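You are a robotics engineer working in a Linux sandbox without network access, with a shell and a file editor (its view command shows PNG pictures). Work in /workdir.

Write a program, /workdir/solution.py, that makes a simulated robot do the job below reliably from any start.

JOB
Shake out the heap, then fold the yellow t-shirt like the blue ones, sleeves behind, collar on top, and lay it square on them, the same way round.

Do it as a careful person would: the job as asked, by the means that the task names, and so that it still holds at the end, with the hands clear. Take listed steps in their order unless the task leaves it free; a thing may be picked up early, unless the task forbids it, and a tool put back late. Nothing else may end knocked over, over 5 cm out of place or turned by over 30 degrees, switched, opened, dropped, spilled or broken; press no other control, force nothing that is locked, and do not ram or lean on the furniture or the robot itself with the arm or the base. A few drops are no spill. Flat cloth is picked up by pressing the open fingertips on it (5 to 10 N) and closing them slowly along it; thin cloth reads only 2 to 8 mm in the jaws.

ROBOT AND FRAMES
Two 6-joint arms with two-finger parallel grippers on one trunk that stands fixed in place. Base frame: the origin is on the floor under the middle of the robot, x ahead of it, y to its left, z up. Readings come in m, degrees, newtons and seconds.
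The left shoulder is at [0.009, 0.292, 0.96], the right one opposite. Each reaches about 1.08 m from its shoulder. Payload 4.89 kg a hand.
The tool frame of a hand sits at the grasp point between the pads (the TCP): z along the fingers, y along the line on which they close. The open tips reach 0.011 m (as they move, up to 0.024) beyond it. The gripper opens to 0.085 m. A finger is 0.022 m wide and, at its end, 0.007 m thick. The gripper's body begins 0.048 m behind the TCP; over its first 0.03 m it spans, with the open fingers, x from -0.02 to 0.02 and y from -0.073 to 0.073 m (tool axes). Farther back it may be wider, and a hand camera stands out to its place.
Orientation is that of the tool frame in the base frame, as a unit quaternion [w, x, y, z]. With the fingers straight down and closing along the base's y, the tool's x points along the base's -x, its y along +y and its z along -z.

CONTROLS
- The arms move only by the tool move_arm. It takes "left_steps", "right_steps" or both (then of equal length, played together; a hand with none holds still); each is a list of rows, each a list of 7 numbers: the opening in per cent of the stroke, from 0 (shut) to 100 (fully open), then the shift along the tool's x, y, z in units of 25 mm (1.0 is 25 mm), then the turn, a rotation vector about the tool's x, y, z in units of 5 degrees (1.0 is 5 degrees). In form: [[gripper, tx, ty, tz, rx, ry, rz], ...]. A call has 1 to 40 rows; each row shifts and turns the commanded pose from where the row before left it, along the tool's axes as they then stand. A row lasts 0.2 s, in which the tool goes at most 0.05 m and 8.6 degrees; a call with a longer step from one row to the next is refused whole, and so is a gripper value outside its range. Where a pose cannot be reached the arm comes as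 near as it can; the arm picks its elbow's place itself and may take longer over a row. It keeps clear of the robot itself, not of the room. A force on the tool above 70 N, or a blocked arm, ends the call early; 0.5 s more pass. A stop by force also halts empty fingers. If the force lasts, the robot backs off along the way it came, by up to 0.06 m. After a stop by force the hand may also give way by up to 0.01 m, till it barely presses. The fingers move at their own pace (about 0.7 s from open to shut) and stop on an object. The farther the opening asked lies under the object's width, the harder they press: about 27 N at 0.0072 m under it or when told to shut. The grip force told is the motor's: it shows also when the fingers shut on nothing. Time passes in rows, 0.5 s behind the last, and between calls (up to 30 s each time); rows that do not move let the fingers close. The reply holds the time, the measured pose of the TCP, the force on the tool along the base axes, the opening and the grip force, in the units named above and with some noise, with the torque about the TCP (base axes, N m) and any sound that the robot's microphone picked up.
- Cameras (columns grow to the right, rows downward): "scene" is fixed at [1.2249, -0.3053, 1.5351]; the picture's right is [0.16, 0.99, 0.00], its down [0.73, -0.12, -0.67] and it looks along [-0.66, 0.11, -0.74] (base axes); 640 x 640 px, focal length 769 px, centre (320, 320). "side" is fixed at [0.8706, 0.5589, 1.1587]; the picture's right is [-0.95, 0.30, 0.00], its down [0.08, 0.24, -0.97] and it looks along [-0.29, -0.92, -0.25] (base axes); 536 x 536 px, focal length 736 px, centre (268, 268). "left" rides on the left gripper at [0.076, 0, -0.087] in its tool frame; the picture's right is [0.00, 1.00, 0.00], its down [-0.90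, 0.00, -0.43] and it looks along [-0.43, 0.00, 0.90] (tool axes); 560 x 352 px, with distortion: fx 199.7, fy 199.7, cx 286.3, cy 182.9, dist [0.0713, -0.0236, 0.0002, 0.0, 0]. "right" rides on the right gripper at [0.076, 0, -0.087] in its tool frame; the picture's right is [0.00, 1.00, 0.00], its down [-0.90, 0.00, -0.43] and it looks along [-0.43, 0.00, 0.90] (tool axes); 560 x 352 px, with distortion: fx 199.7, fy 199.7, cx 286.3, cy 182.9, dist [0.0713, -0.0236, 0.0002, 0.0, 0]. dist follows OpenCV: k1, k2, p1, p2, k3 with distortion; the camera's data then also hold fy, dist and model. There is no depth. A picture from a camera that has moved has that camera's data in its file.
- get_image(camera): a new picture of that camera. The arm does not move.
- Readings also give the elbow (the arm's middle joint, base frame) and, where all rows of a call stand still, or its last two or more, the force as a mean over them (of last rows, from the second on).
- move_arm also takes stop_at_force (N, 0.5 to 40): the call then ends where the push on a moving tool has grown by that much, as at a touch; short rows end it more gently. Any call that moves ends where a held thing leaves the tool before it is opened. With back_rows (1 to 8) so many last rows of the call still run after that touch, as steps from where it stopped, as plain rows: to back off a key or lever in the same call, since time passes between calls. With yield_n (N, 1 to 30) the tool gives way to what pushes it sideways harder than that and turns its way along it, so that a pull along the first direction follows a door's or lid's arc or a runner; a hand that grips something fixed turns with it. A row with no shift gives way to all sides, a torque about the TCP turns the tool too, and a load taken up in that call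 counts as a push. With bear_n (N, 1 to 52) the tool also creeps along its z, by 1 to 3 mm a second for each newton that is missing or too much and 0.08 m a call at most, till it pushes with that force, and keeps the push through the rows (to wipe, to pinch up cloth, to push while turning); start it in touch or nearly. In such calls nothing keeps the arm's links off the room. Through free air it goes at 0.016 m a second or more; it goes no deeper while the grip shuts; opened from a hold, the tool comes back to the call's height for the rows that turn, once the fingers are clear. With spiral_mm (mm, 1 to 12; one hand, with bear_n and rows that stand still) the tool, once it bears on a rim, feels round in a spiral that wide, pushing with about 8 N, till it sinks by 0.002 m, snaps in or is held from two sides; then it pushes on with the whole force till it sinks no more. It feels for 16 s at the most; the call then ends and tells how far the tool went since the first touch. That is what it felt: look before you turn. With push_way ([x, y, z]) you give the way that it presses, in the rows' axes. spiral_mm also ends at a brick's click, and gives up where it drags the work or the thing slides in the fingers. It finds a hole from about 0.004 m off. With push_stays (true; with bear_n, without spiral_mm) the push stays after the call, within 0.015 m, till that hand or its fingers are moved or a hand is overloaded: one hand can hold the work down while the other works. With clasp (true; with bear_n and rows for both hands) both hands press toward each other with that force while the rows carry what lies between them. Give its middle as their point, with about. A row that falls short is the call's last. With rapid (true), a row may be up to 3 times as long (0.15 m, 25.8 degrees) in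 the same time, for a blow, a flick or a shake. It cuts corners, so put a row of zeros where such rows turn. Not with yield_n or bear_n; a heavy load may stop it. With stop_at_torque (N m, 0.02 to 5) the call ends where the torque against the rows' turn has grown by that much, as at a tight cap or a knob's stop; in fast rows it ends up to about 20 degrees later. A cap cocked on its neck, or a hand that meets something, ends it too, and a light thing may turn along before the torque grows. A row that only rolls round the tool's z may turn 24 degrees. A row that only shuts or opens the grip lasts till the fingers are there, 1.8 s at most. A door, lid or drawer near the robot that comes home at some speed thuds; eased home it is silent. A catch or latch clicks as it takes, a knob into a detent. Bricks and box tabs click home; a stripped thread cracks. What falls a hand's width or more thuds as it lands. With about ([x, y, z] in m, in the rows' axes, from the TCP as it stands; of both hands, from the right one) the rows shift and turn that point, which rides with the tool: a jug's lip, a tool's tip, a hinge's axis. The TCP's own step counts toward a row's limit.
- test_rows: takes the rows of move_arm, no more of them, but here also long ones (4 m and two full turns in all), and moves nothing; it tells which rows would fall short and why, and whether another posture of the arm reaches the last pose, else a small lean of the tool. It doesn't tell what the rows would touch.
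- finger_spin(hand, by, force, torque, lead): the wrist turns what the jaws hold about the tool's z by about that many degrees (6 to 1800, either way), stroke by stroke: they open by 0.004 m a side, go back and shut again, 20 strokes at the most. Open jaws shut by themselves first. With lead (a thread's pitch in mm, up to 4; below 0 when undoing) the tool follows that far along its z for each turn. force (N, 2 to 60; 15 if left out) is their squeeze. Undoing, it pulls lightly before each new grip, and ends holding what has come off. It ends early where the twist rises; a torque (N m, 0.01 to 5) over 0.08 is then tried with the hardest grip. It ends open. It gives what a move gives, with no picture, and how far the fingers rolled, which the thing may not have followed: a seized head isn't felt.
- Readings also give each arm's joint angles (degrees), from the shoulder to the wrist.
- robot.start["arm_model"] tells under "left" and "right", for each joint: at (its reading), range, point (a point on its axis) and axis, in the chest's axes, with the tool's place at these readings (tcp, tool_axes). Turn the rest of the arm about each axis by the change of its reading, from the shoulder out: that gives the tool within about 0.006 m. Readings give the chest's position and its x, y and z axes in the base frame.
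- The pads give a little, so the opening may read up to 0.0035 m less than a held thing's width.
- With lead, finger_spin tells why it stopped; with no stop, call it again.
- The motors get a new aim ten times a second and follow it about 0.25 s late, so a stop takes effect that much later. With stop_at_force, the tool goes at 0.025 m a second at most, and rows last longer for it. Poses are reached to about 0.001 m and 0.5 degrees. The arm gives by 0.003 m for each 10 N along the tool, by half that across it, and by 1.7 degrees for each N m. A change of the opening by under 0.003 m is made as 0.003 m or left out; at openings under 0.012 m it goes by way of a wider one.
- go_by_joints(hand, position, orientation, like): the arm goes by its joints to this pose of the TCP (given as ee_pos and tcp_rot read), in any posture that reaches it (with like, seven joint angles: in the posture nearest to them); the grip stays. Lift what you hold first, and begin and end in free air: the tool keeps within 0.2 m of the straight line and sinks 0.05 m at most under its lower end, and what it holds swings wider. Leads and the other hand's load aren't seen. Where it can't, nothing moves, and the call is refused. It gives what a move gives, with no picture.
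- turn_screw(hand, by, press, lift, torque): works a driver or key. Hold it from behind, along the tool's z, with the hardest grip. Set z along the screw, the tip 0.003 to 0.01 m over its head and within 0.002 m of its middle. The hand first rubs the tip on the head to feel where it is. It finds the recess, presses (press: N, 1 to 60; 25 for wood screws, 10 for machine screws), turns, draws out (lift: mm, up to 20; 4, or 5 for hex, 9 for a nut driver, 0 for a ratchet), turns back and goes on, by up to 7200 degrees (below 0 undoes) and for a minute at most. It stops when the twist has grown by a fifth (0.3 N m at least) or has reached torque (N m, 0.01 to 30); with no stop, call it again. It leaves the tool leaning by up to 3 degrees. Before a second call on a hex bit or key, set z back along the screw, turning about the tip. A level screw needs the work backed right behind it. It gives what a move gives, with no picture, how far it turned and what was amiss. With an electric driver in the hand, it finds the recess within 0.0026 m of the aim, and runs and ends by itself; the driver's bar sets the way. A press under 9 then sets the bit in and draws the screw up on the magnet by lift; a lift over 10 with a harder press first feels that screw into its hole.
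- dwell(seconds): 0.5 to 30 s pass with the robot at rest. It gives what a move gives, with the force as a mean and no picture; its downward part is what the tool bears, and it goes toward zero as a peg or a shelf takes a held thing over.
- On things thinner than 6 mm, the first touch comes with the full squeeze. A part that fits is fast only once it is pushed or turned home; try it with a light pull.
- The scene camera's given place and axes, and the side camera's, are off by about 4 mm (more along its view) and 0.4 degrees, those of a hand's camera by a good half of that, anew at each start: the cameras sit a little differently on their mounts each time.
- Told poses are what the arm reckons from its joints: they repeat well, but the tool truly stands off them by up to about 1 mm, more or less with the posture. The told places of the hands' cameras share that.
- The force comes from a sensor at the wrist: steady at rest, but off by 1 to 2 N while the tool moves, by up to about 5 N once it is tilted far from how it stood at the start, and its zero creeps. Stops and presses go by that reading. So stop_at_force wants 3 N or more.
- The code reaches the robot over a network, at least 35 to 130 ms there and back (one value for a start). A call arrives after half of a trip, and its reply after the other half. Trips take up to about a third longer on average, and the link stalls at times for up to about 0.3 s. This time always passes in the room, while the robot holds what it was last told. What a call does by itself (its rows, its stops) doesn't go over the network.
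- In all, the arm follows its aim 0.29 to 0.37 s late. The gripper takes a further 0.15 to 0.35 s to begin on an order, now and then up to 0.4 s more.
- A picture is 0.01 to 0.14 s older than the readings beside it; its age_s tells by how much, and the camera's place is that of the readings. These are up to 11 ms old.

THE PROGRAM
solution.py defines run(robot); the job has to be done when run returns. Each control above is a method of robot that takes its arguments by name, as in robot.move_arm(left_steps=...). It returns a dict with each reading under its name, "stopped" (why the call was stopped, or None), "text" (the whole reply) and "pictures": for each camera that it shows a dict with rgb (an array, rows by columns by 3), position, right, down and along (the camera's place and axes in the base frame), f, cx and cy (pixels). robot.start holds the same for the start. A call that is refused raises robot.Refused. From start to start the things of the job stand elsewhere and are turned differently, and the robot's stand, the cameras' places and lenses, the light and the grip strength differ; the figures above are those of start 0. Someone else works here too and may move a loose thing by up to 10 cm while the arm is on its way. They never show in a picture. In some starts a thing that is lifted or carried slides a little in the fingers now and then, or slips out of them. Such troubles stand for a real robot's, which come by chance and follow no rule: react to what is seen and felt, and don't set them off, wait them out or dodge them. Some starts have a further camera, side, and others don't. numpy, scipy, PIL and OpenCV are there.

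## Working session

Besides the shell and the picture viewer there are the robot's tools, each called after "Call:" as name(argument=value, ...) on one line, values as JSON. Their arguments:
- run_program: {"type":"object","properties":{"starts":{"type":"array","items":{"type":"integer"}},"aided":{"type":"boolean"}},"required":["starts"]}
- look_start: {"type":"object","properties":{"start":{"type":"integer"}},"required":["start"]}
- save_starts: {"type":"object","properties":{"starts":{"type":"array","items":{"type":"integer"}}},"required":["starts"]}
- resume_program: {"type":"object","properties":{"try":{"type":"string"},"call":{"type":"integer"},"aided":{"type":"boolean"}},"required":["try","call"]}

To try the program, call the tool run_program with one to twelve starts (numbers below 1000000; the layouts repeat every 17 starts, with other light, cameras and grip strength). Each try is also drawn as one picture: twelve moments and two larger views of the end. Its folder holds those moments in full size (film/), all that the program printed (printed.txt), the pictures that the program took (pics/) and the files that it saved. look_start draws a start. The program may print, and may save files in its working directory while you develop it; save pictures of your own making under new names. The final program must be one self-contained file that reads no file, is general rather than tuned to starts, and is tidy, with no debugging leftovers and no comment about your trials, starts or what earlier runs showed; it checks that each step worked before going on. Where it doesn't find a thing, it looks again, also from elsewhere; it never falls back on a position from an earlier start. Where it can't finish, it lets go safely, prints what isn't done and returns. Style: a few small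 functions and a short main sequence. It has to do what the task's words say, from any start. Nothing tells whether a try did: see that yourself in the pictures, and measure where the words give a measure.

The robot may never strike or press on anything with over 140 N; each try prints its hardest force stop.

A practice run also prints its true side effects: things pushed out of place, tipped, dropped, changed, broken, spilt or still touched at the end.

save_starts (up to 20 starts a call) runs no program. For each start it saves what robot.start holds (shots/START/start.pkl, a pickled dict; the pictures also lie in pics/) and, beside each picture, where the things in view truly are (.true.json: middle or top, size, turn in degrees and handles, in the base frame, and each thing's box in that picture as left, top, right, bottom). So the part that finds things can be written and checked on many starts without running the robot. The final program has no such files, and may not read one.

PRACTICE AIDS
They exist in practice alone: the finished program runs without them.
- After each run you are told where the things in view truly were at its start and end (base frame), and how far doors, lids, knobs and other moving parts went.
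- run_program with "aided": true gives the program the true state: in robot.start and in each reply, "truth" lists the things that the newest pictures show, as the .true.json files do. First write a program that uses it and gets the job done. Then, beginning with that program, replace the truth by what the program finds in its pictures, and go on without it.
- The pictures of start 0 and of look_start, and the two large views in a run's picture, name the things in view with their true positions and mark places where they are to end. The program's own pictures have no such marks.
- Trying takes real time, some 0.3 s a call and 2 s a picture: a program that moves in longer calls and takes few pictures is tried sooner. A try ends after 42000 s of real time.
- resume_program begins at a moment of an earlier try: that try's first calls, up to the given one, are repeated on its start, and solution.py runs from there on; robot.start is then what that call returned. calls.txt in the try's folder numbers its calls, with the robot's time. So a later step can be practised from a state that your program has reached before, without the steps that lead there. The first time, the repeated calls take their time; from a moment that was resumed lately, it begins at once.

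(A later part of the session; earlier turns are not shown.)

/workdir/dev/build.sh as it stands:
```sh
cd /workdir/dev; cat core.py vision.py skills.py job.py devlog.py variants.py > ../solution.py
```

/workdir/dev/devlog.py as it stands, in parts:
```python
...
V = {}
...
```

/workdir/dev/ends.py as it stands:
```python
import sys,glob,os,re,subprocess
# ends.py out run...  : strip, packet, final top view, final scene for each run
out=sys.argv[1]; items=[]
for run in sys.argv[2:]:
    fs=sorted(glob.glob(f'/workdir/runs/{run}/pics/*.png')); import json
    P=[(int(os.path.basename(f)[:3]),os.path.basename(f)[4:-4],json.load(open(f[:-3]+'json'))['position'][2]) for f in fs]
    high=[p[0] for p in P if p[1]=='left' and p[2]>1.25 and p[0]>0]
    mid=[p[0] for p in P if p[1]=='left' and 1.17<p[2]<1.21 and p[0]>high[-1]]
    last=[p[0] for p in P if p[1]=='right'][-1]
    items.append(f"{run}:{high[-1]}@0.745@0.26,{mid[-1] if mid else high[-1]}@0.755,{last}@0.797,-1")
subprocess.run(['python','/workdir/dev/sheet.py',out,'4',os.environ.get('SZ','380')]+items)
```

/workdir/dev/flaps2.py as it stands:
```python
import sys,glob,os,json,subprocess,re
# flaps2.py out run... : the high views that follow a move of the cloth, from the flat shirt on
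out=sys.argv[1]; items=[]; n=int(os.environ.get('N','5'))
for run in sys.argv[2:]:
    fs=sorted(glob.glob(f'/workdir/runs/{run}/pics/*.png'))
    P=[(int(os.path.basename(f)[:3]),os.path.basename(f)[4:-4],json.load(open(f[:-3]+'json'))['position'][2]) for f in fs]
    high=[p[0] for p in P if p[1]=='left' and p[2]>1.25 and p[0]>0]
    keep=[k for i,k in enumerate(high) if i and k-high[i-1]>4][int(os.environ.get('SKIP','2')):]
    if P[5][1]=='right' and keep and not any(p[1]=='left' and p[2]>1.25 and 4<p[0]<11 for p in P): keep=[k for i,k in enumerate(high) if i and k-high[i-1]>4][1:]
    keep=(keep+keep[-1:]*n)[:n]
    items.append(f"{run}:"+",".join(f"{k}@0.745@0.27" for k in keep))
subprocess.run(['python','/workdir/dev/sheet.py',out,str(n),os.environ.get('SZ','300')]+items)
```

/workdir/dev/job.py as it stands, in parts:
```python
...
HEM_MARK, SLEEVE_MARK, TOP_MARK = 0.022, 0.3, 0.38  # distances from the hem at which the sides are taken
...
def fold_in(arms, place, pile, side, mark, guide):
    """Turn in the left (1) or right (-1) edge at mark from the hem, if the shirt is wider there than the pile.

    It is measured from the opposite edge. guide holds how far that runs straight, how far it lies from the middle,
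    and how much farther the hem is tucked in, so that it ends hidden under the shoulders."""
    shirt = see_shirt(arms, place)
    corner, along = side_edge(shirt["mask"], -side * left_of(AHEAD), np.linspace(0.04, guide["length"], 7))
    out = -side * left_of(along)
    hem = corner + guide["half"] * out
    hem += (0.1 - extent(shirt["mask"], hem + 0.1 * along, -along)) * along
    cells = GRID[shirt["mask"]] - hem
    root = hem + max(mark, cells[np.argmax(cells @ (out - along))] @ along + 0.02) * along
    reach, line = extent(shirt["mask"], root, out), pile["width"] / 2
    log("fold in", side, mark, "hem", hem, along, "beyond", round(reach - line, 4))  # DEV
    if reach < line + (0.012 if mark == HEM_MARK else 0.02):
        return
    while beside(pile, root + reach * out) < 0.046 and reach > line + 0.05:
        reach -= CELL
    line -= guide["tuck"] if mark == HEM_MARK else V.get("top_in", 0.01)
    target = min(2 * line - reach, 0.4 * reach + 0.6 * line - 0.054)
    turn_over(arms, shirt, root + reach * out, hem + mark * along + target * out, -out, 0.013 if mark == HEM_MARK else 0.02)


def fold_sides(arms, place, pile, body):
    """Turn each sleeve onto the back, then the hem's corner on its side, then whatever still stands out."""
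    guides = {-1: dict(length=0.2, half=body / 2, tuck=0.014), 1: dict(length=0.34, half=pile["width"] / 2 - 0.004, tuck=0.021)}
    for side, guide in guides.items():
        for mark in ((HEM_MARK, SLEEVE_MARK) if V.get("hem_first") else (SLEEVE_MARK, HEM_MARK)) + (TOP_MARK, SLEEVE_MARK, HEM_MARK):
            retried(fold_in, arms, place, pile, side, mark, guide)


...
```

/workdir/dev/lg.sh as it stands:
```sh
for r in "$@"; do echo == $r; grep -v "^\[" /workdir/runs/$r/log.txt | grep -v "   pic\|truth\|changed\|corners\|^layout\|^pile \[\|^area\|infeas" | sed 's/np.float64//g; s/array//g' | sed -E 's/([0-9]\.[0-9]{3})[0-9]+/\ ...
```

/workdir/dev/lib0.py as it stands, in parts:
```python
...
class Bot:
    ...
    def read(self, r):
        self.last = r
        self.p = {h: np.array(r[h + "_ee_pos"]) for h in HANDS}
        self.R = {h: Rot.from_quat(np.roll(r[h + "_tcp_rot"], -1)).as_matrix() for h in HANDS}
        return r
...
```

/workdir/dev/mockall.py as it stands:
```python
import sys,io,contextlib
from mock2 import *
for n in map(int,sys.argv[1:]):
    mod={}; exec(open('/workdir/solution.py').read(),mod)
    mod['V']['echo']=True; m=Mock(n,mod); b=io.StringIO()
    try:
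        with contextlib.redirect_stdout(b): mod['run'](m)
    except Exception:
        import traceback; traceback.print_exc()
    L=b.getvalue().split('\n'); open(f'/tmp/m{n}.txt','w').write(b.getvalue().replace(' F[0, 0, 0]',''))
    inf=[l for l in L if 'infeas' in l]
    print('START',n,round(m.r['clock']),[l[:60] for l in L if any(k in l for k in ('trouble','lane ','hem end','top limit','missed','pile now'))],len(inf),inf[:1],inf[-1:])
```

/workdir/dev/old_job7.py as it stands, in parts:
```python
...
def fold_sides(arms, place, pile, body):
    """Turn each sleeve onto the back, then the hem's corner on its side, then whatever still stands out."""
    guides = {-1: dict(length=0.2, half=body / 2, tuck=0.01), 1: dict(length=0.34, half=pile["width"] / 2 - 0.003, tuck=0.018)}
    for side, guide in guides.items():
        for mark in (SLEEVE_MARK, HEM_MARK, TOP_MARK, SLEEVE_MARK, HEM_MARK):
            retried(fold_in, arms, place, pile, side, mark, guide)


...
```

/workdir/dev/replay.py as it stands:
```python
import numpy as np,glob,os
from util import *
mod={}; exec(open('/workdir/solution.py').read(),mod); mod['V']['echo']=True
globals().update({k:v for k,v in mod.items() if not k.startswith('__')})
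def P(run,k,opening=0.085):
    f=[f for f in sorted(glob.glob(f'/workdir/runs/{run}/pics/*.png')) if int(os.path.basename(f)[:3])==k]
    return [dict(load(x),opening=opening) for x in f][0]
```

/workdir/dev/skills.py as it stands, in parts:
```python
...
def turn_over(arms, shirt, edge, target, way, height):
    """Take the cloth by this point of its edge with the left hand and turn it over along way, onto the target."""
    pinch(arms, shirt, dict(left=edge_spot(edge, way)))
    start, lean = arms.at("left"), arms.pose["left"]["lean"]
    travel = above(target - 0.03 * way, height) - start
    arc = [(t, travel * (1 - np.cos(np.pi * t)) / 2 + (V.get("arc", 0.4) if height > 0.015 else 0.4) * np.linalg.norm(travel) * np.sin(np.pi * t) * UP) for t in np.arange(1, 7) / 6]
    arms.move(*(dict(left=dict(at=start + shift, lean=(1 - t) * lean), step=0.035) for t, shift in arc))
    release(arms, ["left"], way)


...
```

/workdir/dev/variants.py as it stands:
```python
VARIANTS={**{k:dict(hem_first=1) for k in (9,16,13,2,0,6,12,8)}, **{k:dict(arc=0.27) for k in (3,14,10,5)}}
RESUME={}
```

```bash
cd /workdir/dev; SZ=400 python ends.py /tmp/e1.png 021_start467346 021_start973246 021_start718609 021_start948779; SZ=400 python ends.py /tmp/e3.png 021_start55610 021_start511085 021_start544860 021_start656868; python flaps2.py /tmp/f.png 021_start467346 021_start973246 021_start55610 021_start511085; python packets.py 021 | cut -c1-200; for r in ../runs/021_*; do r=$(basename $r); echo -n "$r L$(( ${r#*start} % 17 )) "; bash lg.sh $r | grep "^-1/0" | tr '\n' ' '; grep "^off" ../runs/$r/printed.txt | sed 's/.*size//' | tr '\n' ' '; echo; done
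```

```text
021_start292565 L12 y0.54 strip  -4.8 hem  -2.5 top  -9.1 w0.186 | packet  -7.7 fold  -5.8 foldside  0.002 w0.192 | final w0.199 fold-axis  12.5 | grips ['5.6', '2.4'] ['-95', '115'] [0.19, 0.06]
021_start325284 L 6 y0.41 strip  -1.4 hem  -3.4 top  -8.0 w0.177 | packet  -3.0 fold  -2.6 foldside  0.001 w0.195 | final w0.199 fold-axis   1.8 | grips ['3.9', '8.1'] ['-91', '89'] [0.05, 0.05]
021_start467346 L16 y0.57 strip   1.1 hem   3.3 top  -4.9 w0.180 | packet  -0.7 fold   4.1 foldside  0.007 w0.202 | final w0.225 fold-axis  15.5 | grips ['2.8', '3.6'] ['-89', '101'] [0.28, 0.07]
021_start511085 L14 y0.42 strip  -0.1 hem  -6.3 top  -1.8 w0.174 | packet  -0.3 fold   1.8 foldside -0.004 w0.188 | final w0.199 fold-axis  -1.9 | grips ['3.6', '7.1'] ['-90', '90'] [0.03, 0.03]
021_start544860 L10 y0.19 strip  -3.7 hem  -1.8 top  -2.8 w0.170 | packet  -2.3 fold  -5.2 foldside  0.000 w0.181 | final w0.183 fold-axis  -4.3 | grips ['6.0', '3.6'] ['-94', '86'] [0.02, 0.02]
021_start55610 L 3 y0.42 strip   2.6 hem  -0.7 top   0.4 w0.181 | packet   5.6 fold   6.4 foldside -0.031 w0.201 | final w0.203 fold-axis   6.5 | grips ['6.0', '3.6'] ['-87', '93'] [0.06, 0.05]
021_start623186 L 0 y0.20 strip  -4.6 hem  -5.9 top -10.1 w0.176 | packet  -7.8 fold  -6.8 foldside  0.007 w0.191 | final w0.184 fold-axis   2.5 | grips ['2.8', '3.1'] ['-95', '85'] [0.03, 0.03]
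021_start656868 L 5 y0.51 strip   2.0 hem  -0.7 top  -1.0 w0.182 | packet   1.8 fold   1.3 foldside -0.000 w0.183 | final w0.218 fold-axis   8.6 | grips ['5.7', '4.0'] ['-88', '102'] [0.17, 0.05]
021_start718609 L 2 y0.42 strip   1.1 hem   2.2 top  -6.9 w0.189 | packet  -1.2 fold   5.3 foldside -0.002 w0.200 | final w0.215 fold-axis  10.7 | grips ['5.9', '4.8'] ['-89', '91'] [0.04, 0.04]
021_start724480 L 8 y0.46 strip  -0.3 hem   4.9 top  -4.5 w0.178 | packet  -2.7 fold   0.3 foldside  0.015 w0.197 | final w0.203 fold-axis   2.8 | grips ['4.0', '8.0'] ['-90', '90'] [0.11, 0.09]
021_start948779 L 9 y0.43 strip  -1.5 hem  -1.9 top  -4.5 w0.172 | packet  -2.1 fold  -0.0 foldside -0.003 w0.195 | final w0.201 fold-axis   6.5 | grips ['2.7', '4.4'] ['-92', '98'] [0.04, 0.04]
021_start973246 L13 y0.33 strip   4.3 hem   2.9 top  -3.3 w0.175 | packet   0.5 fold   6.1 foldside -0.001 w0.195 | final w0.214 fold-axis  10.2 | grips ['3.6', '3.2'] ['-86', '94'] [0.04, 0.04]
021_start292565 L12 -1/0.022:0.068 -1/0.3:0.105 -1/0.38:-0.003 -1/0.3:-0.000 -1/0.022:-0.006 1/0.022:0.072 1/0.3:0.099 1/0.38:-0.006 1/0.3:0.002 1/0.022:-0.01   0.213 0.203 fill 0.931 
021_start325284 L6 -1/0.022:0.070 -1/0.3:0.120 -1/0.38:0.001 -1/0.3:0.010 -1/0.022:-0.000 1/0.022:0.077 1/0.3:0.100 1/0.38:-0.007 1/0.3:0.003 1/0.022:-0.017   0.217 0.199 fill 0.951 
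021_start467346 L16 -1/0.022:0.071 -1/0.3:0.123 -1/0.38:-0.014 -1/0.3:-0.004 -1/0.022:-0.017 1/0.022:0.063 1/0.3:0.098 1/0.38:-0.008 1/0.3:0.001 1/0.022:-0.012   0.22 0.23 fill 0.889 
021_start511085 L14 -1/0.3:0.127 -1/0.022:0.025 -1/0.38:-0.006 -1/0.3:-0.003 -1/0.022:-0.025 1/0.3:0.131 1/0.022:0.020 1/0.38:-0.002 1/0.3:-0.002 1/0.022:-0.017   0.225 0.199 fill 0.913 
021_start544860 L10 -1/0.3:0.122 -1/0.022:0.030 -1/0.38:0.001 -1/0.3:0.005 -1/0.022:0.003 1/0.3:0.126 1/0.022:0.029 1/0.38:-0.006 1/0.3:-0.006 1/0.022:-0.000   0.22 0.185 fill 0.949 
021_start55610 L3 -1/0.3:0.138 -1/0.022:0.031 -1/0.38:0.002 -1/0.3:0.004 -1/0.022:-0.005 1/0.3:0.125 1/0.022:0.005 1/0.38:-0.006 1/0.3:-0.008 1/0.022:0.006   0.218 0.202 fill 0.942 
021_start623186 L0 -1/0.022:0.074 -1/0.3:0.101 -1/0.38:-0.008 -1/0.3:-0.001 -1/0.022:-0.009 1/0.022:0.071 1/0.3:0.119 1/0.38:-0.007 1/0.3:0.001 1/0.022:-0.012   0.212 0.184 fill 0.965 
021_start656868 L5 -1/0.3:0.122 -1/0.022:0.068 -1/0.38:-0.007 -1/0.3:-0.008 -1/0.022:-0.008 1/0.3:0.136 1/0.022:0.011 1/0.38:-0.013 1/0.3:-0.009 1/0.022:0.010   0.224 0.201 fill 0.911 
021_start718609 L2 -1/0.022:0.068 -1/0.3:0.114 -1/0.38:-0.001 -1/0.3:0.004 -1/0.022:-0.003 1/0.022:0.072 1/0.3:0.134 1/0.38:-0.005 1/0.3:0.000 1/0.022:-0.013   0.224 0.213 fill 0.919 
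021_start724480 L8 -1/0.022:0.069 -1/0.3:0.094 -1/0.38:-0.015 -1/0.3:-0.007 -1/0.022:-0.010 1/0.022:0.068 1/0.3:0.086 1/0.38:-0.012 1/0.3:-0.005 1/0.022:-0.010   0.224 0.203 fill 0.927 
021_start948779 L9 -1/0.022:0.072 -1/0.3:0.115 -1/0.38:-0.013 -1/0.3:-0.006 -1/0.022:-0.007 1/0.022:0.07 1/0.3:0.095 1/0.38:-0.006 1/0.3:-0.004 1/0.022:-0.015   0.222 0.192 fill 0.939 
021_start973246 L13 -1/0.022:0.071 -1/0.3:0.098 -1/0.38:-0.000 -1/0.3:0.002 -1/0.022:-0.011 1/0.022:0.062 1/0.3:0.113 1/0.38:-0.009 1/0.3:-0.005 1/0.022:-0.013   0.221 0.219 fill 0.9 
```

View /tmp/e1.png

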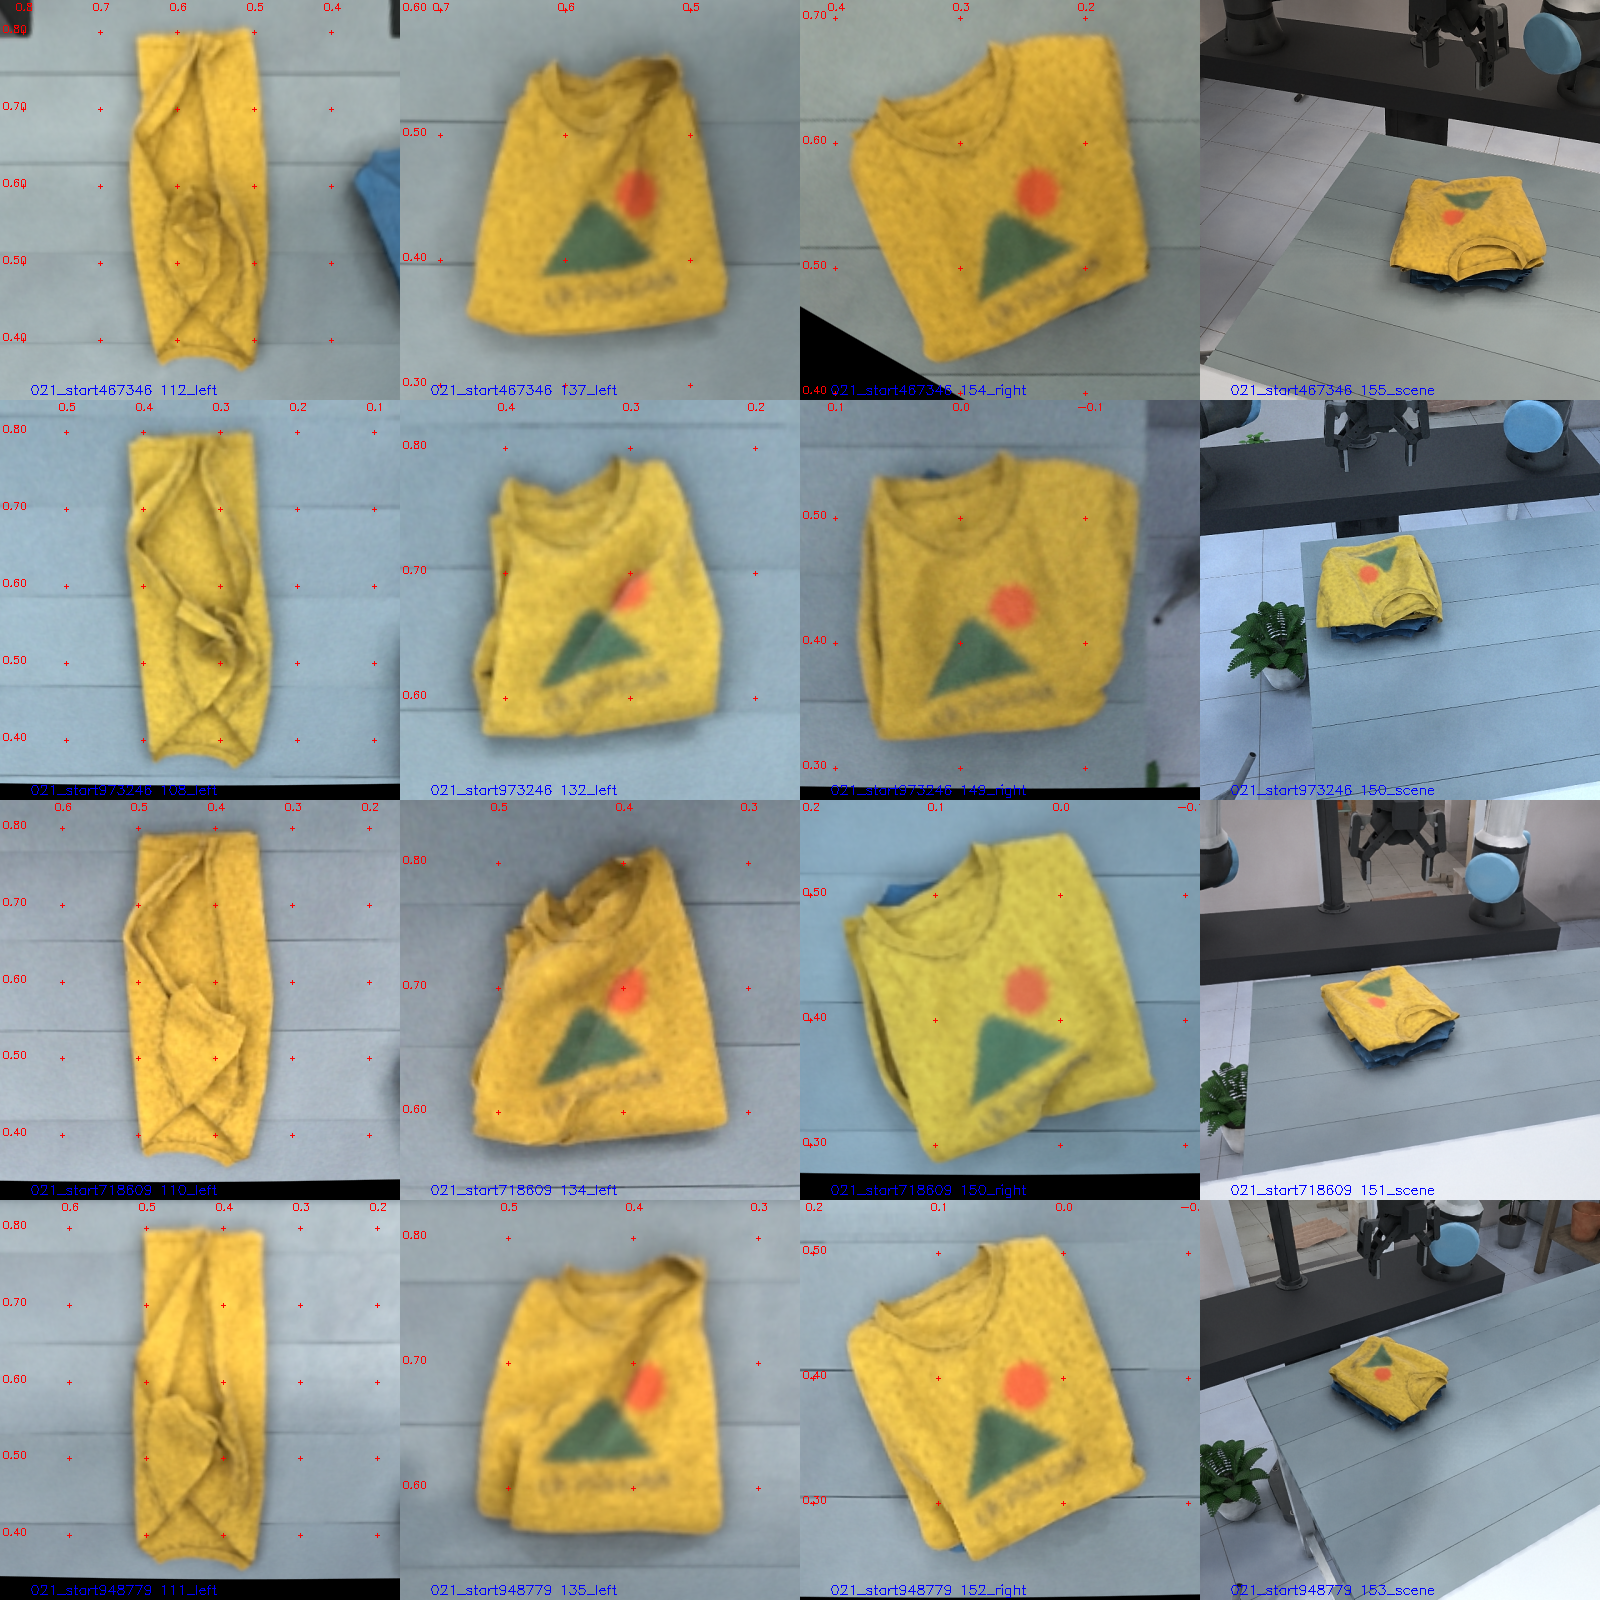

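View /tmp/f.png

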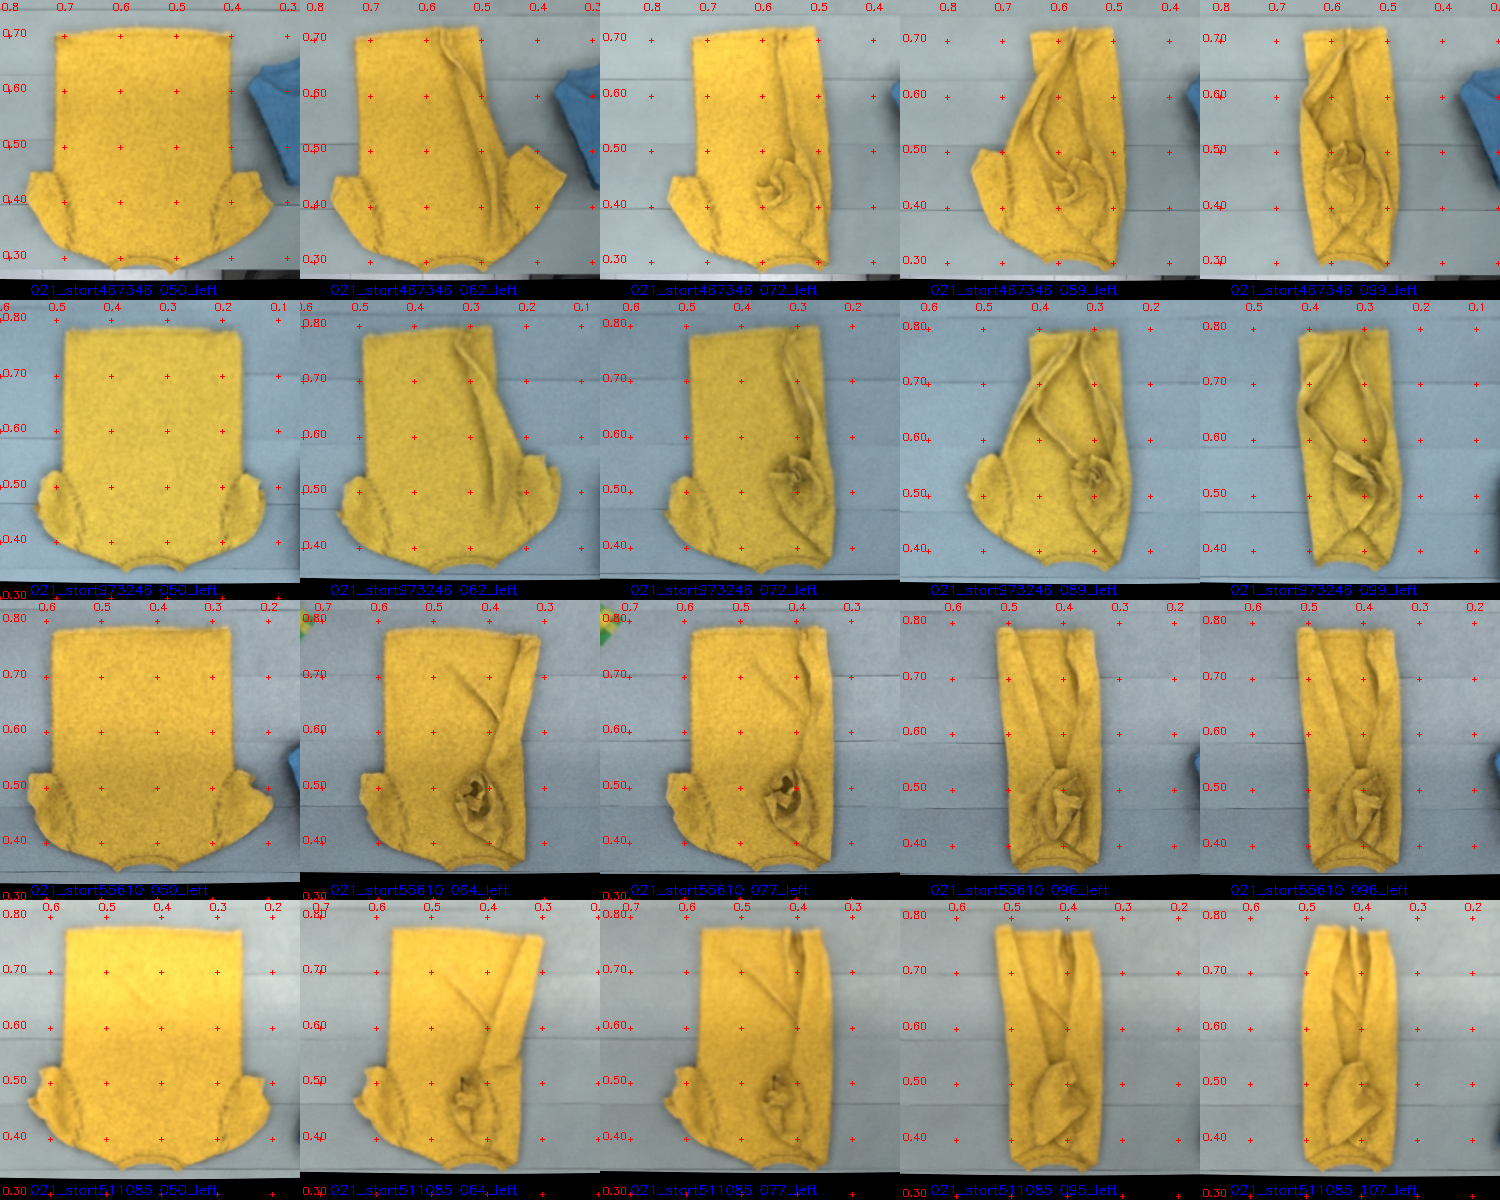

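View /tmp/e3.png

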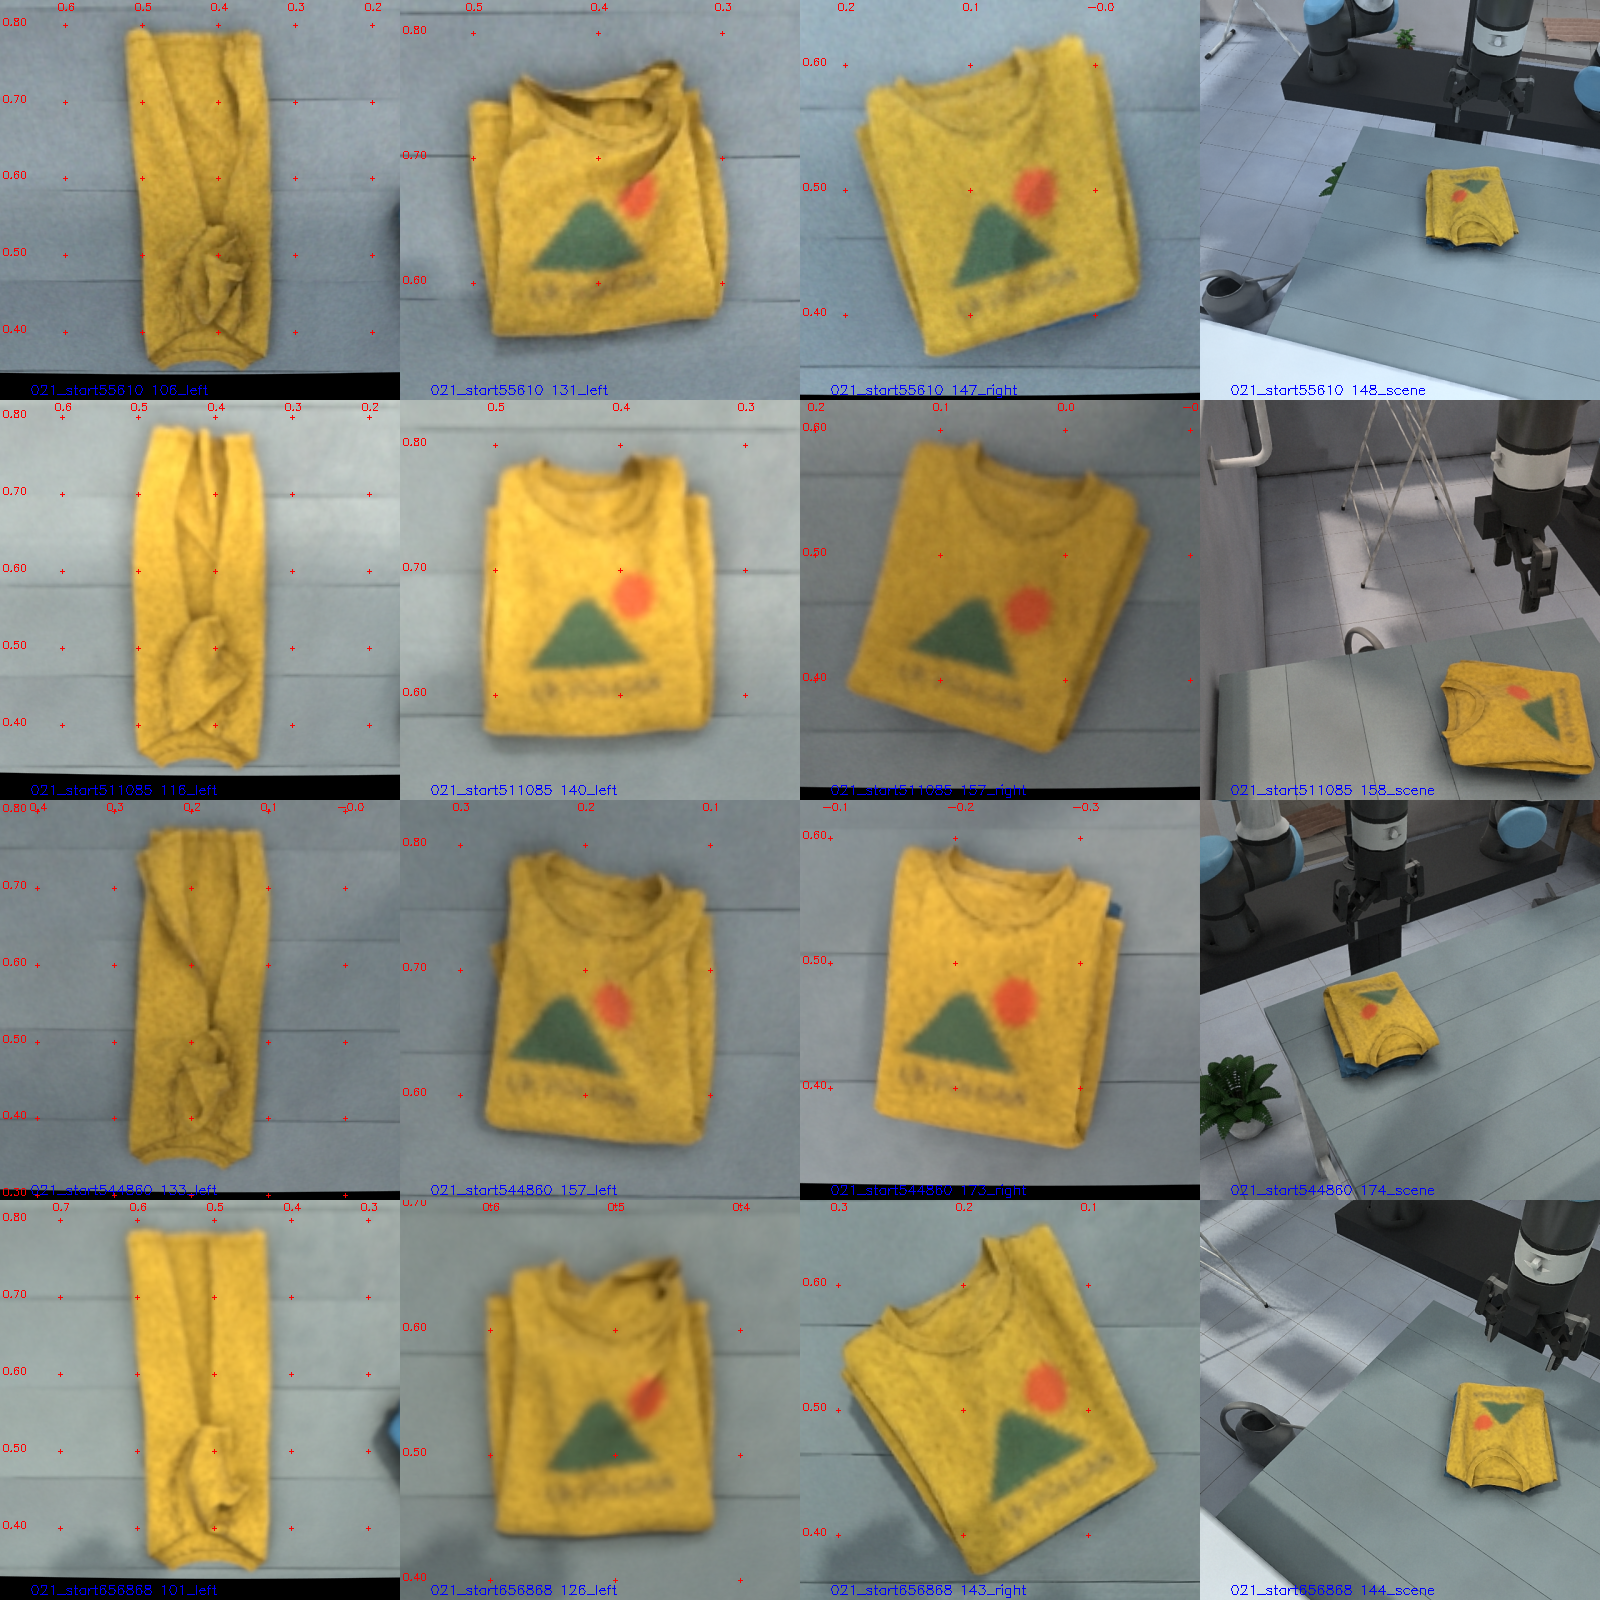

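```bash
cd /workdir/dev; python - <<'E'
s=open('job.py').read()
s=s.replace('V.get("top_in", 0.01)','V.get("top_in", 0.005)')
s=s.replace('dict(length=0.2, half=body / 2, tuck=0.014), 1: dict(length=0.34, half=pile["width"] / 2 - 0.004, tuck=0.021)','dict(length=0.2, half=body / 2, tuck=0.012), 1: dict(length=0.34, half=pile["width"] / 2 - 0.003, tuck=0.019)')
s=s.replace('for mark in ((HEM_MARK, SLEEVE_MARK) if V.get("hem_first") else (SLEEVE_MARK, HEM_MARK)) + (TOP_MARK, SLEEVE_MARK, HEM_MARK):','for mark in (SLEEVE_MARK, HEM_MARK, TOP_MARK, SLEEVE_MARK, HEM_MARK):')
open('job.py','w').write(s)
s=open('skills.py').read()
s=s.replace('(V.get("arc", 0.4) if height > 0.015 else 0.4)','(V.get("arc", (0.4, 0.4))[int(way[1] < 0)] if height > 0.015 else 0.4)')
open('skills.py','w').write(s)
open('variants.py','w').write('VARIANTS={**{k:dict(arc=(0.5,0.62)) for k in (9,13,12,14,6,4)}, **{k:dict(arc=(0.62,0.5)) for k in (16,2,3,10,8,15)}}\nRESUME={}\n')
import random
random.seed(2022)
print([17*random.randrange(1000,58000)+L for L in (9,13,12,14,6,4,16,2,3,10,8,15)])
E
bash build.sh; python mockall.py 9 16; grep -A7 "^fold in -1 0.3" /tmp/m9.txt | head -9 | cut -c1-150
```

```text
[609289, 338891, 510114, 625036, 362429, 669719, 84727, 594288, 890038, 787467, 802782, 476423]
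START 9 161 ['hem end 0.755 0', 'top limit 0.755 excess 0.03600000715255735 pull 0.0360000071', 'pile now (array([-0.001, -0.   ]), np.float64(-0.21189880371'] 0 [] []
START 16 177 ['hem end 0.7 0', 'top limit 0.5549999999999998 excess 0.26000005578994767 pull', 'pile now (array([-0.001, -0.   ]), np.float64(0.172149658203'] 14 ["   infeasible 0.0034 {'left': array([0.606, 0.707, 0.742]), 'right': array([0.607, 0.421, 0.745])}"] ["   infeasible 0.0003 {'left': array([0.703, 0.702, 0.748]), 'right': array([0.703, 0.419, 0.748])}"]
fold in -1 0.3 hem [0.781 0.438] [-1.    -0.011] beyond 0.1133
[    3s   62.4] 10r l:[0.483, 0.242, 0.821] y1 l[0, 0] w30.0 
   pic left
   changed 0.0 seen 0.9611581920903954
[    3s   63.8]  4r l:[0.483, 0.242, 0.742] y1 l[0, 0] w30.0 
[    3s   65.6]  6r l:[0.483, 0.255, 0.742] y1 l[0, 0] w4.0 
[    3s   68.6] 12r l:[0.481, 0.438, 0.759] y1 l[0, 0] w4.0 
[    3s   70.6]  7r l:[0.481, 0.472, 0.819] y1 l[0, 0] w18.0 
--
```

Call:
run_program(starts=[609289,338891,510114,625036,362429,669719,84727,594288,890038,787467,802782,476423], aided=true)

```text
start 609289: the program ran to its end; ended at 208 s after 131 calls; force stops 0; side effects: none; picture: runs/022_start609289/film.png
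truly, at the start (base frame, m): small yellow t-shirt middle [0.676, -0.035, 0.772], its own corners (two of the hem, then the upper outer ends) [[0.6, -0.057, 0.741], [0.668, -0.033, 0.741], [0.746, -0.121, 0.741], [0.606, 0.028, 0.741]], the middle of its top edge [0.763, -0.039, 0.745], 21% lying open
truly, at the end (base frame, m): small yellow t-shirt middle [0.38, 0.066, 0.794], its own corners (two of the hem, then the upper outer ends) [[0.451, 0.107, 0.791], [0.486, 0.077, 0.791], [0.375, 0.126, 0.803], [0.451, 0.041, 0.791]], the middle of its top edge [0.485, 0.094, 0.786], 26% lying open; folded blue t-shirt middle [0.381, 0.062, 0.771], turned -66.0 degrees; folded blue t-shirt middle [0.383, 0.053, 0.75], turned -69.0 degrees; green napkin middle [0.685, 0.914, 0.761], its own corners [[0.649, 0.925, 0.741], [0.584, 0.853, 0.741], [0.756, 0.764, 0.741], [0.759, 1.008, 0.741]], 33% lying open
off [0.009 0.004] size 0.22 0.18 fill 0.922
Done: the shirt lies folded on the pile, its edges within 1.3 cm and its size within 0.8 cm of the pile's.

start 338891: the program ran to its end; ended at 214 s after 137 calls; force stops 0; side effects: none; picture: runs/022_start338891/film.png
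truly, at the start (base frame, m): small yellow t-shirt middle [0.762, 0.063, 0.772], its own corners (two of the hem, then the upper outer ends) [[0.683, 0.068, 0.741], [0.756, 0.067, 0.741], [0.799, -0.041, 0.741], [0.718, 0.146, 0.741]], the middle of its top edge [0.842, 0.029, 0.745], 20% lying open; folded blue t-shirt middle [0.444, -0.026, 0.771], turned -90.0 degrees; folded blue t-shirt middle [0.442, -0.035, 0.75], turned -92.0 degrees
truly, at the end (base frame, m): small yellow t-shirt middle [0.431, -0.022, 0.798], its own corners (two of the hem, then the upper outer ends) [[0.528, 0.003, 0.794], [0.498, -0.057, 0.799], [0.452, 0.003, 0.813], [0.429, -0.029, 0.797]], the middle of its top edge [0.541, -0.002, 0.784], 25% lying open; folded blue t-shirt middle [0.444, -0.026, 0.771], turned -90.0 degrees; folded blue t-shirt middle [0.442, -0.035, 0.75], turned -92.0 degrees
off [0.003 0.004] size 0.226 0.176 fill 0.887
Done: the shirt lies folded on the pile, its edges within 0.8 cm and its size within 1.1 cm of the pile's.

start 510114: the program ran to its end; ended at 255 s after 148 calls; force stops 0; side effects: none; picture: runs/022_start510114/film.png
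truly, at the start (base frame, m): small yellow t-shirt middle [0.717, 0.096, 0.772], its own corners (two of the hem, then the upper outer ends) [[0.643, 0.066, 0.741], [0.709, 0.097, 0.741], [0.795, 0.018, 0.741], [0.64, 0.151, 0.741]], the middle of its top edge [0.804, 0.101, 0.745], 20% lying open; folded blue t-shirt middle [0.518, 0.242, 0.771], turned -70.0 degrees; folded blue t-shirt middle [0.521, 0.236, 0.75], turned -73.0 degrees
truly, at the end (base frame, m): small yellow t-shirt middle [0.512, 0.243, 0.797], its own corners (two of the hem, then the upper outer ends) [[0.598, 0.308, 0.792], [0.629, 0.223, 0.795], [0.539, 0.252, 0.8], [0.49, 0.23, 0.791]], the middle of its top edge [0.609, 0.273, 0.789], 26% lying open; folded blue t-shirt middle [0.518, 0.242, 0.771], turned -70.0 degrees; folded blue t-shirt middle [0.521, 0.236, 0.75], turned -73.0 degrees
off [0.003 0.001] size 0.214 0.189 fill 0.894
Done: the shirt lies folded on the pile, its edges within 0.6 cm and its size within 1.0 cm of the pile's.

start 625036: the program ran to its end; ended at 198 s after 125 calls; force stops 0; side effects: none; picture: runs/022_start625036/film.png
truly, at the start (base frame, m): small yellow t-shirt middle [0.742, 0.003, 0.772], its own corners (two of the hem, then the upper outer ends) [[0.667, 0.029, 0.741], [0.737, 0.009, 0.741], [0.752, -0.107, 0.741], [0.72, 0.095, 0.741]], the middle of its top edge [0.812, -0.049, 0.745], 21% lying open; folded blue t-shirt middle [0.469, 0.05, 0.771], turned -111.0 degrees; folded blue t-shirt middle [0.464, 0.046, 0.75], turned -114.0 degrees
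truly, at the end (base frame, m): small yellow t-shirt middle [0.466, 0.054, 0.795], its own corners (two of the hem, then the upper outer ends) [[0.541, 0.044, 0.8], [0.544, -0.006, 0.794], [0.492, 0.09, 0.812], [0.494, 0.059, 0.799]], the middle of its top edge [0.567, 0.01, 0.787], 26% lying open; folded blue t-shirt middle [0.469, 0.05, 0.771], turned -111.0 degrees; folded blue t-shirt middle [0.464, 0.046, 0.75], turned -114.0 degrees
off [0.007 0.005] size 0.219 0.183 fill 0.942
Done: the shirt lies folded on the pile, its edges within 1.0 cm and its size within 0.7 cm of the pile's.

start 362429: the program ran to its end; ended at 215 s after 147 calls; force stops 0; side effects: none; picture: runs/022_start362429/film.png
truly, at the start (base frame, m): small yellow t-shirt middle [0.821, 0.125, 0.772], its own corners (two of the hem, then the upper outer ends) [[0.743, 0.116, 0.741], [0.815, 0.129, 0.741], [0.877, 0.03, 0.741], [0.762, 0.199, 0.741]], the middle of its top edge [0.906, 0.108, 0.745], 20% lying open; folded blue t-shirt middle [0.511, 0.086, 0.771], turned -82.0 degrees; folded blue t-shirt middle [0.513, 0.082, 0.75], turned -85.0 degrees
truly, at the end (base frame, m): small yellow t-shirt middle [0.504, 0.082, 0.796], its own corners (two of the hem, then the upper outer ends) [[0.592, 0.102, 0.791], [0.602, 0.058, 0.794], [0.529, 0.115, 0.804], [0.486, 0.081, 0.787]], the middle of its top edge [0.606, 0.104, 0.783], 26% lying open; folded blue t-shirt middle [0.511, 0.086, 0.771], turned -82.0 degrees; folded blue t-shirt middle [0.513, 0.082, 0.75], turned -85.0 degrees
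off [ 0.001 -0.004] size 0.215 0.177 fill 0.943
Done: the shirt lies folded on the pile, its edges within 0.7 cm and its size within 0.5 cm of the pile's.

start 669719: the program ran to its end; ended at 212 s after 145 calls; force stops 0; side effects: none; picture: runs/022_start669719/film.png
truly, at the start (base frame, m): small yellow t-shirt middle [0.762, -0.004, 0.772], its own corners (two of the hem, then the upper outer ends) [[0.683, 0.005, 0.741], [0.756, 0.0, 0.741], [0.793, -0.11, 0.741], [0.721, 0.081, 0.741]], the middle of its top edge [0.84, -0.042, 0.745], 20% lying open; folded blue t-shirt middle [0.469, -0.022, 0.771], turned -80.0 degrees; folded blue t-shirt middle [0.471, -0.024, 0.75], turned -83.0 degrees
truly, at the end (base frame, m): small yellow t-shirt middle [0.467, -0.019, 0.796], its own corners (two of the hem, then the upper outer ends) [[0.542, -0.006, 0.805], [0.557, -0.031, 0.795], [0.47, 0.021, 0.796], [0.467, -0.022, 0.789]], the middle of its top edge [0.571, 0.008, 0.789], 25% lying open; folded blue t-shirt middle [0.469, -0.022, 0.771], turned -80.0 degrees; folded blue t-shirt middle [0.471, -0.024, 0.75], turned -83.0 degrees
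off [0.008 0.006] size 0.219 0.177 fill 0.934
Done: the shirt lies folded on the pile, its edges within 1.0 cm and its size within 0.5 cm of the pile's.

start 84727: the program ran to its end; ended at 216 s after 128 calls; force stops 0; side effects: none; picture: runs/022_start84727/film.png
truly, at the start (base frame, m): small yellow t-shirt middle [0.824, 0.18, 0.772], its own corners (two of the hem, then the upper outer ends) [[0.748, 0.157, 0.741], [0.816, 0.182, 0.741], [0.894, 0.095, 0.741], [0.753, 0.242, 0.741]], the middle of its top edge [0.911, 0.176, 0.745], 21% lying open; folded blue t-shirt middle [0.56, 0.264, 0.771], turned -68.0 degrees; folded blue t-shirt middle [0.562, 0.257, 0.75], turned -71.0 degrees
truly, at the end (base frame, m): small yellow t-shirt middle [0.554, 0.262, 0.795], its own corners (two of the hem, then the upper outer ends) [[0.618, 0.304, 0.803], [0.666, 0.244, 0.79], [0.607, 0.288, 0.798], [0.522, 0.301, 0.791]], the middle of its top edge [0.653, 0.295, 0.784], 27% lying open; folded blue t-shirt middle [0.56, 0.264, 0.771], turned -68.0 degrees; folded blue t-shirt middle [0.562, 0.257, 0.75], turned -71.0 degrees
off [-0.    -0.012] size 0.22 0.207 fill 0.89
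Not done neatly: the shirt lies folded on the pile, its edges within 2.5 cm and its size within 2.7 cm of the pile's.

start 594288: the program ran to its end; ended at 195 s after 125 calls; force stops 0; side effects: none; picture: runs/022_start594288/film.png
truly, at the start (base frame, m): small yellow t-shirt middle [0.677, -0.077, 0.772], its own corners (two of the hem, then the upper outer ends) [[0.599, -0.091, 0.741], [0.67, -0.074, 0.741], [0.738, -0.168, 0.741], [0.613, -0.007, 0.741]], the middle of its top edge [0.763, -0.088, 0.745], 20% lying open
truly, at the end (base frame, m): small yellow t-shirt middle [0.42, 0.047, 0.795], its own corners (two of the hem, then the upper outer ends) [[0.474, 0.088, 0.803], [0.508, 0.039, 0.794], [0.443, 0.049, 0.787], [0.404, 0.067, 0.796]], the middle of its top edge [0.526, 0.099, 0.783], 28% lying open; folded blue t-shirt middle [0.432, 0.054, 0.771], turned -69.0 degrees; folded blue t-shirt middle [0.435, 0.048, 0.75], turned -72.0 degrees; green napkin middle [0.685, 0.914, 0.761], its own corners [[0.649, 0.925, 0.741], [0.584, 0.853, 0.741], [0.756, 0.764, 0.741], [0.759, 1.008, 0.741]], 33% lying open
off [-0.002  0.   ] size 0.225 0.184 fill 0.928
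Done: the shirt lies folded on the pile, its edges within 0.6 cm and its size within 0.9 cm of the pile's.

start 890038: the program ran to its end; ended at 217 s after 138 calls; force stops 0; side effects: none; picture: runs/022_start890038/film.png
truly, at the start (base frame, m): small yellow t-shirt middle [0.758, -0.036, 0.772], its own corners (two of the hem, then the upper outer ends) [[0.679, -0.041, 0.741], [0.751, -0.032, 0.741], [0.808, -0.134, 0.741], [0.702, 0.041, 0.741]], the middle of its top edge [0.842, -0.058, 0.745], 20% lying open; folded blue t-shirt middle [0.497, 0.073, 0.771], turned -74.0 degrees; folded blue t-shirt middle [0.499, 0.07, 0.75], turned -77.0 degrees
truly, at the end (base frame, m): small yellow t-shirt middle [0.49, 0.068, 0.796], its own corners (two of the hem, then the upper outer ends) [[0.569, 0.08, 0.801], [0.59, 0.055, 0.797], [0.476, 0.101, 0.799], [0.494, 0.053, 0.8]], the middle of its top edge [0.593, 0.086, 0.784], 25% lying open; folded blue t-shirt middle [0.497, 0.073, 0.771], turned -74.0 degrees; folded blue t-shirt middle [0.499, 0.07, 0.75], turned -77.0 degrees
off [ 0.003 -0.005] size 0.215 0.168 fill 0.918
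Done: the shirt lies folded on the pile, its edges within 0.8 cm and its size within 0.6 cm of the pile's.

start 787467: the program ran to its end; ended at 201 s after 124 calls; force stops 0; side effects: none; picture: runs/022_start787467/film.png
truly, at the start (base frame, m): small yellow t-shirt middle [0.816, -0.246, 0.772], its own corners (two of the hem, then the upper outer ends) [[0.738, -0.238, 0.741], [0.81, -0.242, 0.741], [0.849, -0.352, 0.741], [0.775, -0.162, 0.741]], the middle of its top edge [0.896, -0.282, 0.745], 21% lying open; folded blue t-shirt middle [0.478, -0.235, 0.771], turned -99.0 degrees; folded blue t-shirt middle [0.475, -0.248, 0.75], turned -101.0 degrees
truly, at the end (base frame, m): small yellow t-shirt middle [0.476, -0.226, 0.795], its own corners (two of the hem, then the upper outer ends) [[0.55, -0.228, 0.791], [0.555, -0.278, 0.789], [0.481, -0.195, 0.805], [0.505, -0.218, 0.792]], the middle of its top edge [0.587, -0.261, 0.785], 27% lying open; folded blue t-shirt middle [0.478, -0.235, 0.771], turned -99.0 degrees; folded blue t-shirt middle [0.475, -0.248, 0.75], turned -101.0 degrees
off [0.013 0.004] size 0.232 0.183 fill 0.893
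Done: the shirt lies folded on the pile, its edges within 2.4 cm and its size within 2.1 cm of the pile's.

start 802782: the program ran to its end; ended at 213 s after 125 calls; force stops 0; side effects: none; picture: runs/022_start802782/film.png
truly, at the start (base frame, m): small yellow t-shirt middle [0.743, 0.08, 0.772], its own corners (two of the hem, then the upper outer ends) [[0.664, 0.084, 0.741], [0.737, 0.084, 0.741], [0.781, -0.024, 0.741], [0.697, 0.162, 0.741]], the middle of its top edge [0.824, 0.048, 0.745], 21% lying open; folded blue t-shirt middle [0.526, 0.113, 0.771], turned -96.0 degrees; folded blue t-shirt middle [0.523, 0.1, 0.75], turned -98.0 degrees
truly, at the end (base frame, m): small yellow t-shirt middle [0.524, 0.109, 0.795], its own corners (two of the hem, then the upper outer ends) [[0.602, 0.124, 0.791], [0.606, 0.054, 0.803], [0.536, 0.062, 0.79], [0.54, 0.145, 0.798]], the middle of its top edge [0.627, 0.082, 0.783], 27% lying open; folded blue t-shirt middle [0.526, 0.113, 0.771], turned -96.0 degrees; folded blue t-shirt middle [0.523, 0.1, 0.75], turned -98.0 degrees
off [ 0.009 -0.004] size 0.227 0.187 fill 0.923
Done: the shirt lies folded on the pile, its edges within 1.5 cm and its size within 1.2 cm of the pile's.

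start 476423: the program ran to its end; ended at 217 s after 136 calls; force stops 0; side effects: none; picture: runs/022_start476423/film.png
truly, at the start (base frame, m): small yellow t-shirt middle [0.859, -0.207, 0.772], its own corners (two of the hem, then the upper outer ends) [[0.784, -0.182, 0.741], [0.854, -0.201, 0.741], [0.869, -0.317, 0.741], [0.837, -0.115, 0.741]], the middle of its top edge [0.929, -0.259, 0.745], 20% lying open; folded blue t-shirt middle [0.5, -0.195, 0.771], turned -88.0 degrees; folded blue t-shirt middle [0.5, -0.202, 0.75], turned -90.0 degrees
truly, at the end (base frame, m): small yellow t-shirt middle [0.493, -0.192, 0.795], its own corners (two of the hem, then the upper outer ends) [[0.582, -0.192, 0.794], [0.59, -0.224, 0.794], [0.502, -0.143, 0.794], [0.497, -0.189, 0.796]], the middle of its top edge [0.599, -0.183, 0.784], 26% lying open; folded blue t-shirt middle [0.5, -0.195, 0.771], turned -88.0 degrees; folded blue t-shirt middle [0.5, -0.202, 0.75], turned -90.0 degrees
off [0.003 0.004] size 0.216 0.181 fill 0.935
Done: the shirt lies folded on the pile, its edges within 0.5 cm and its size within 0.4 cm of the pile's.
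```

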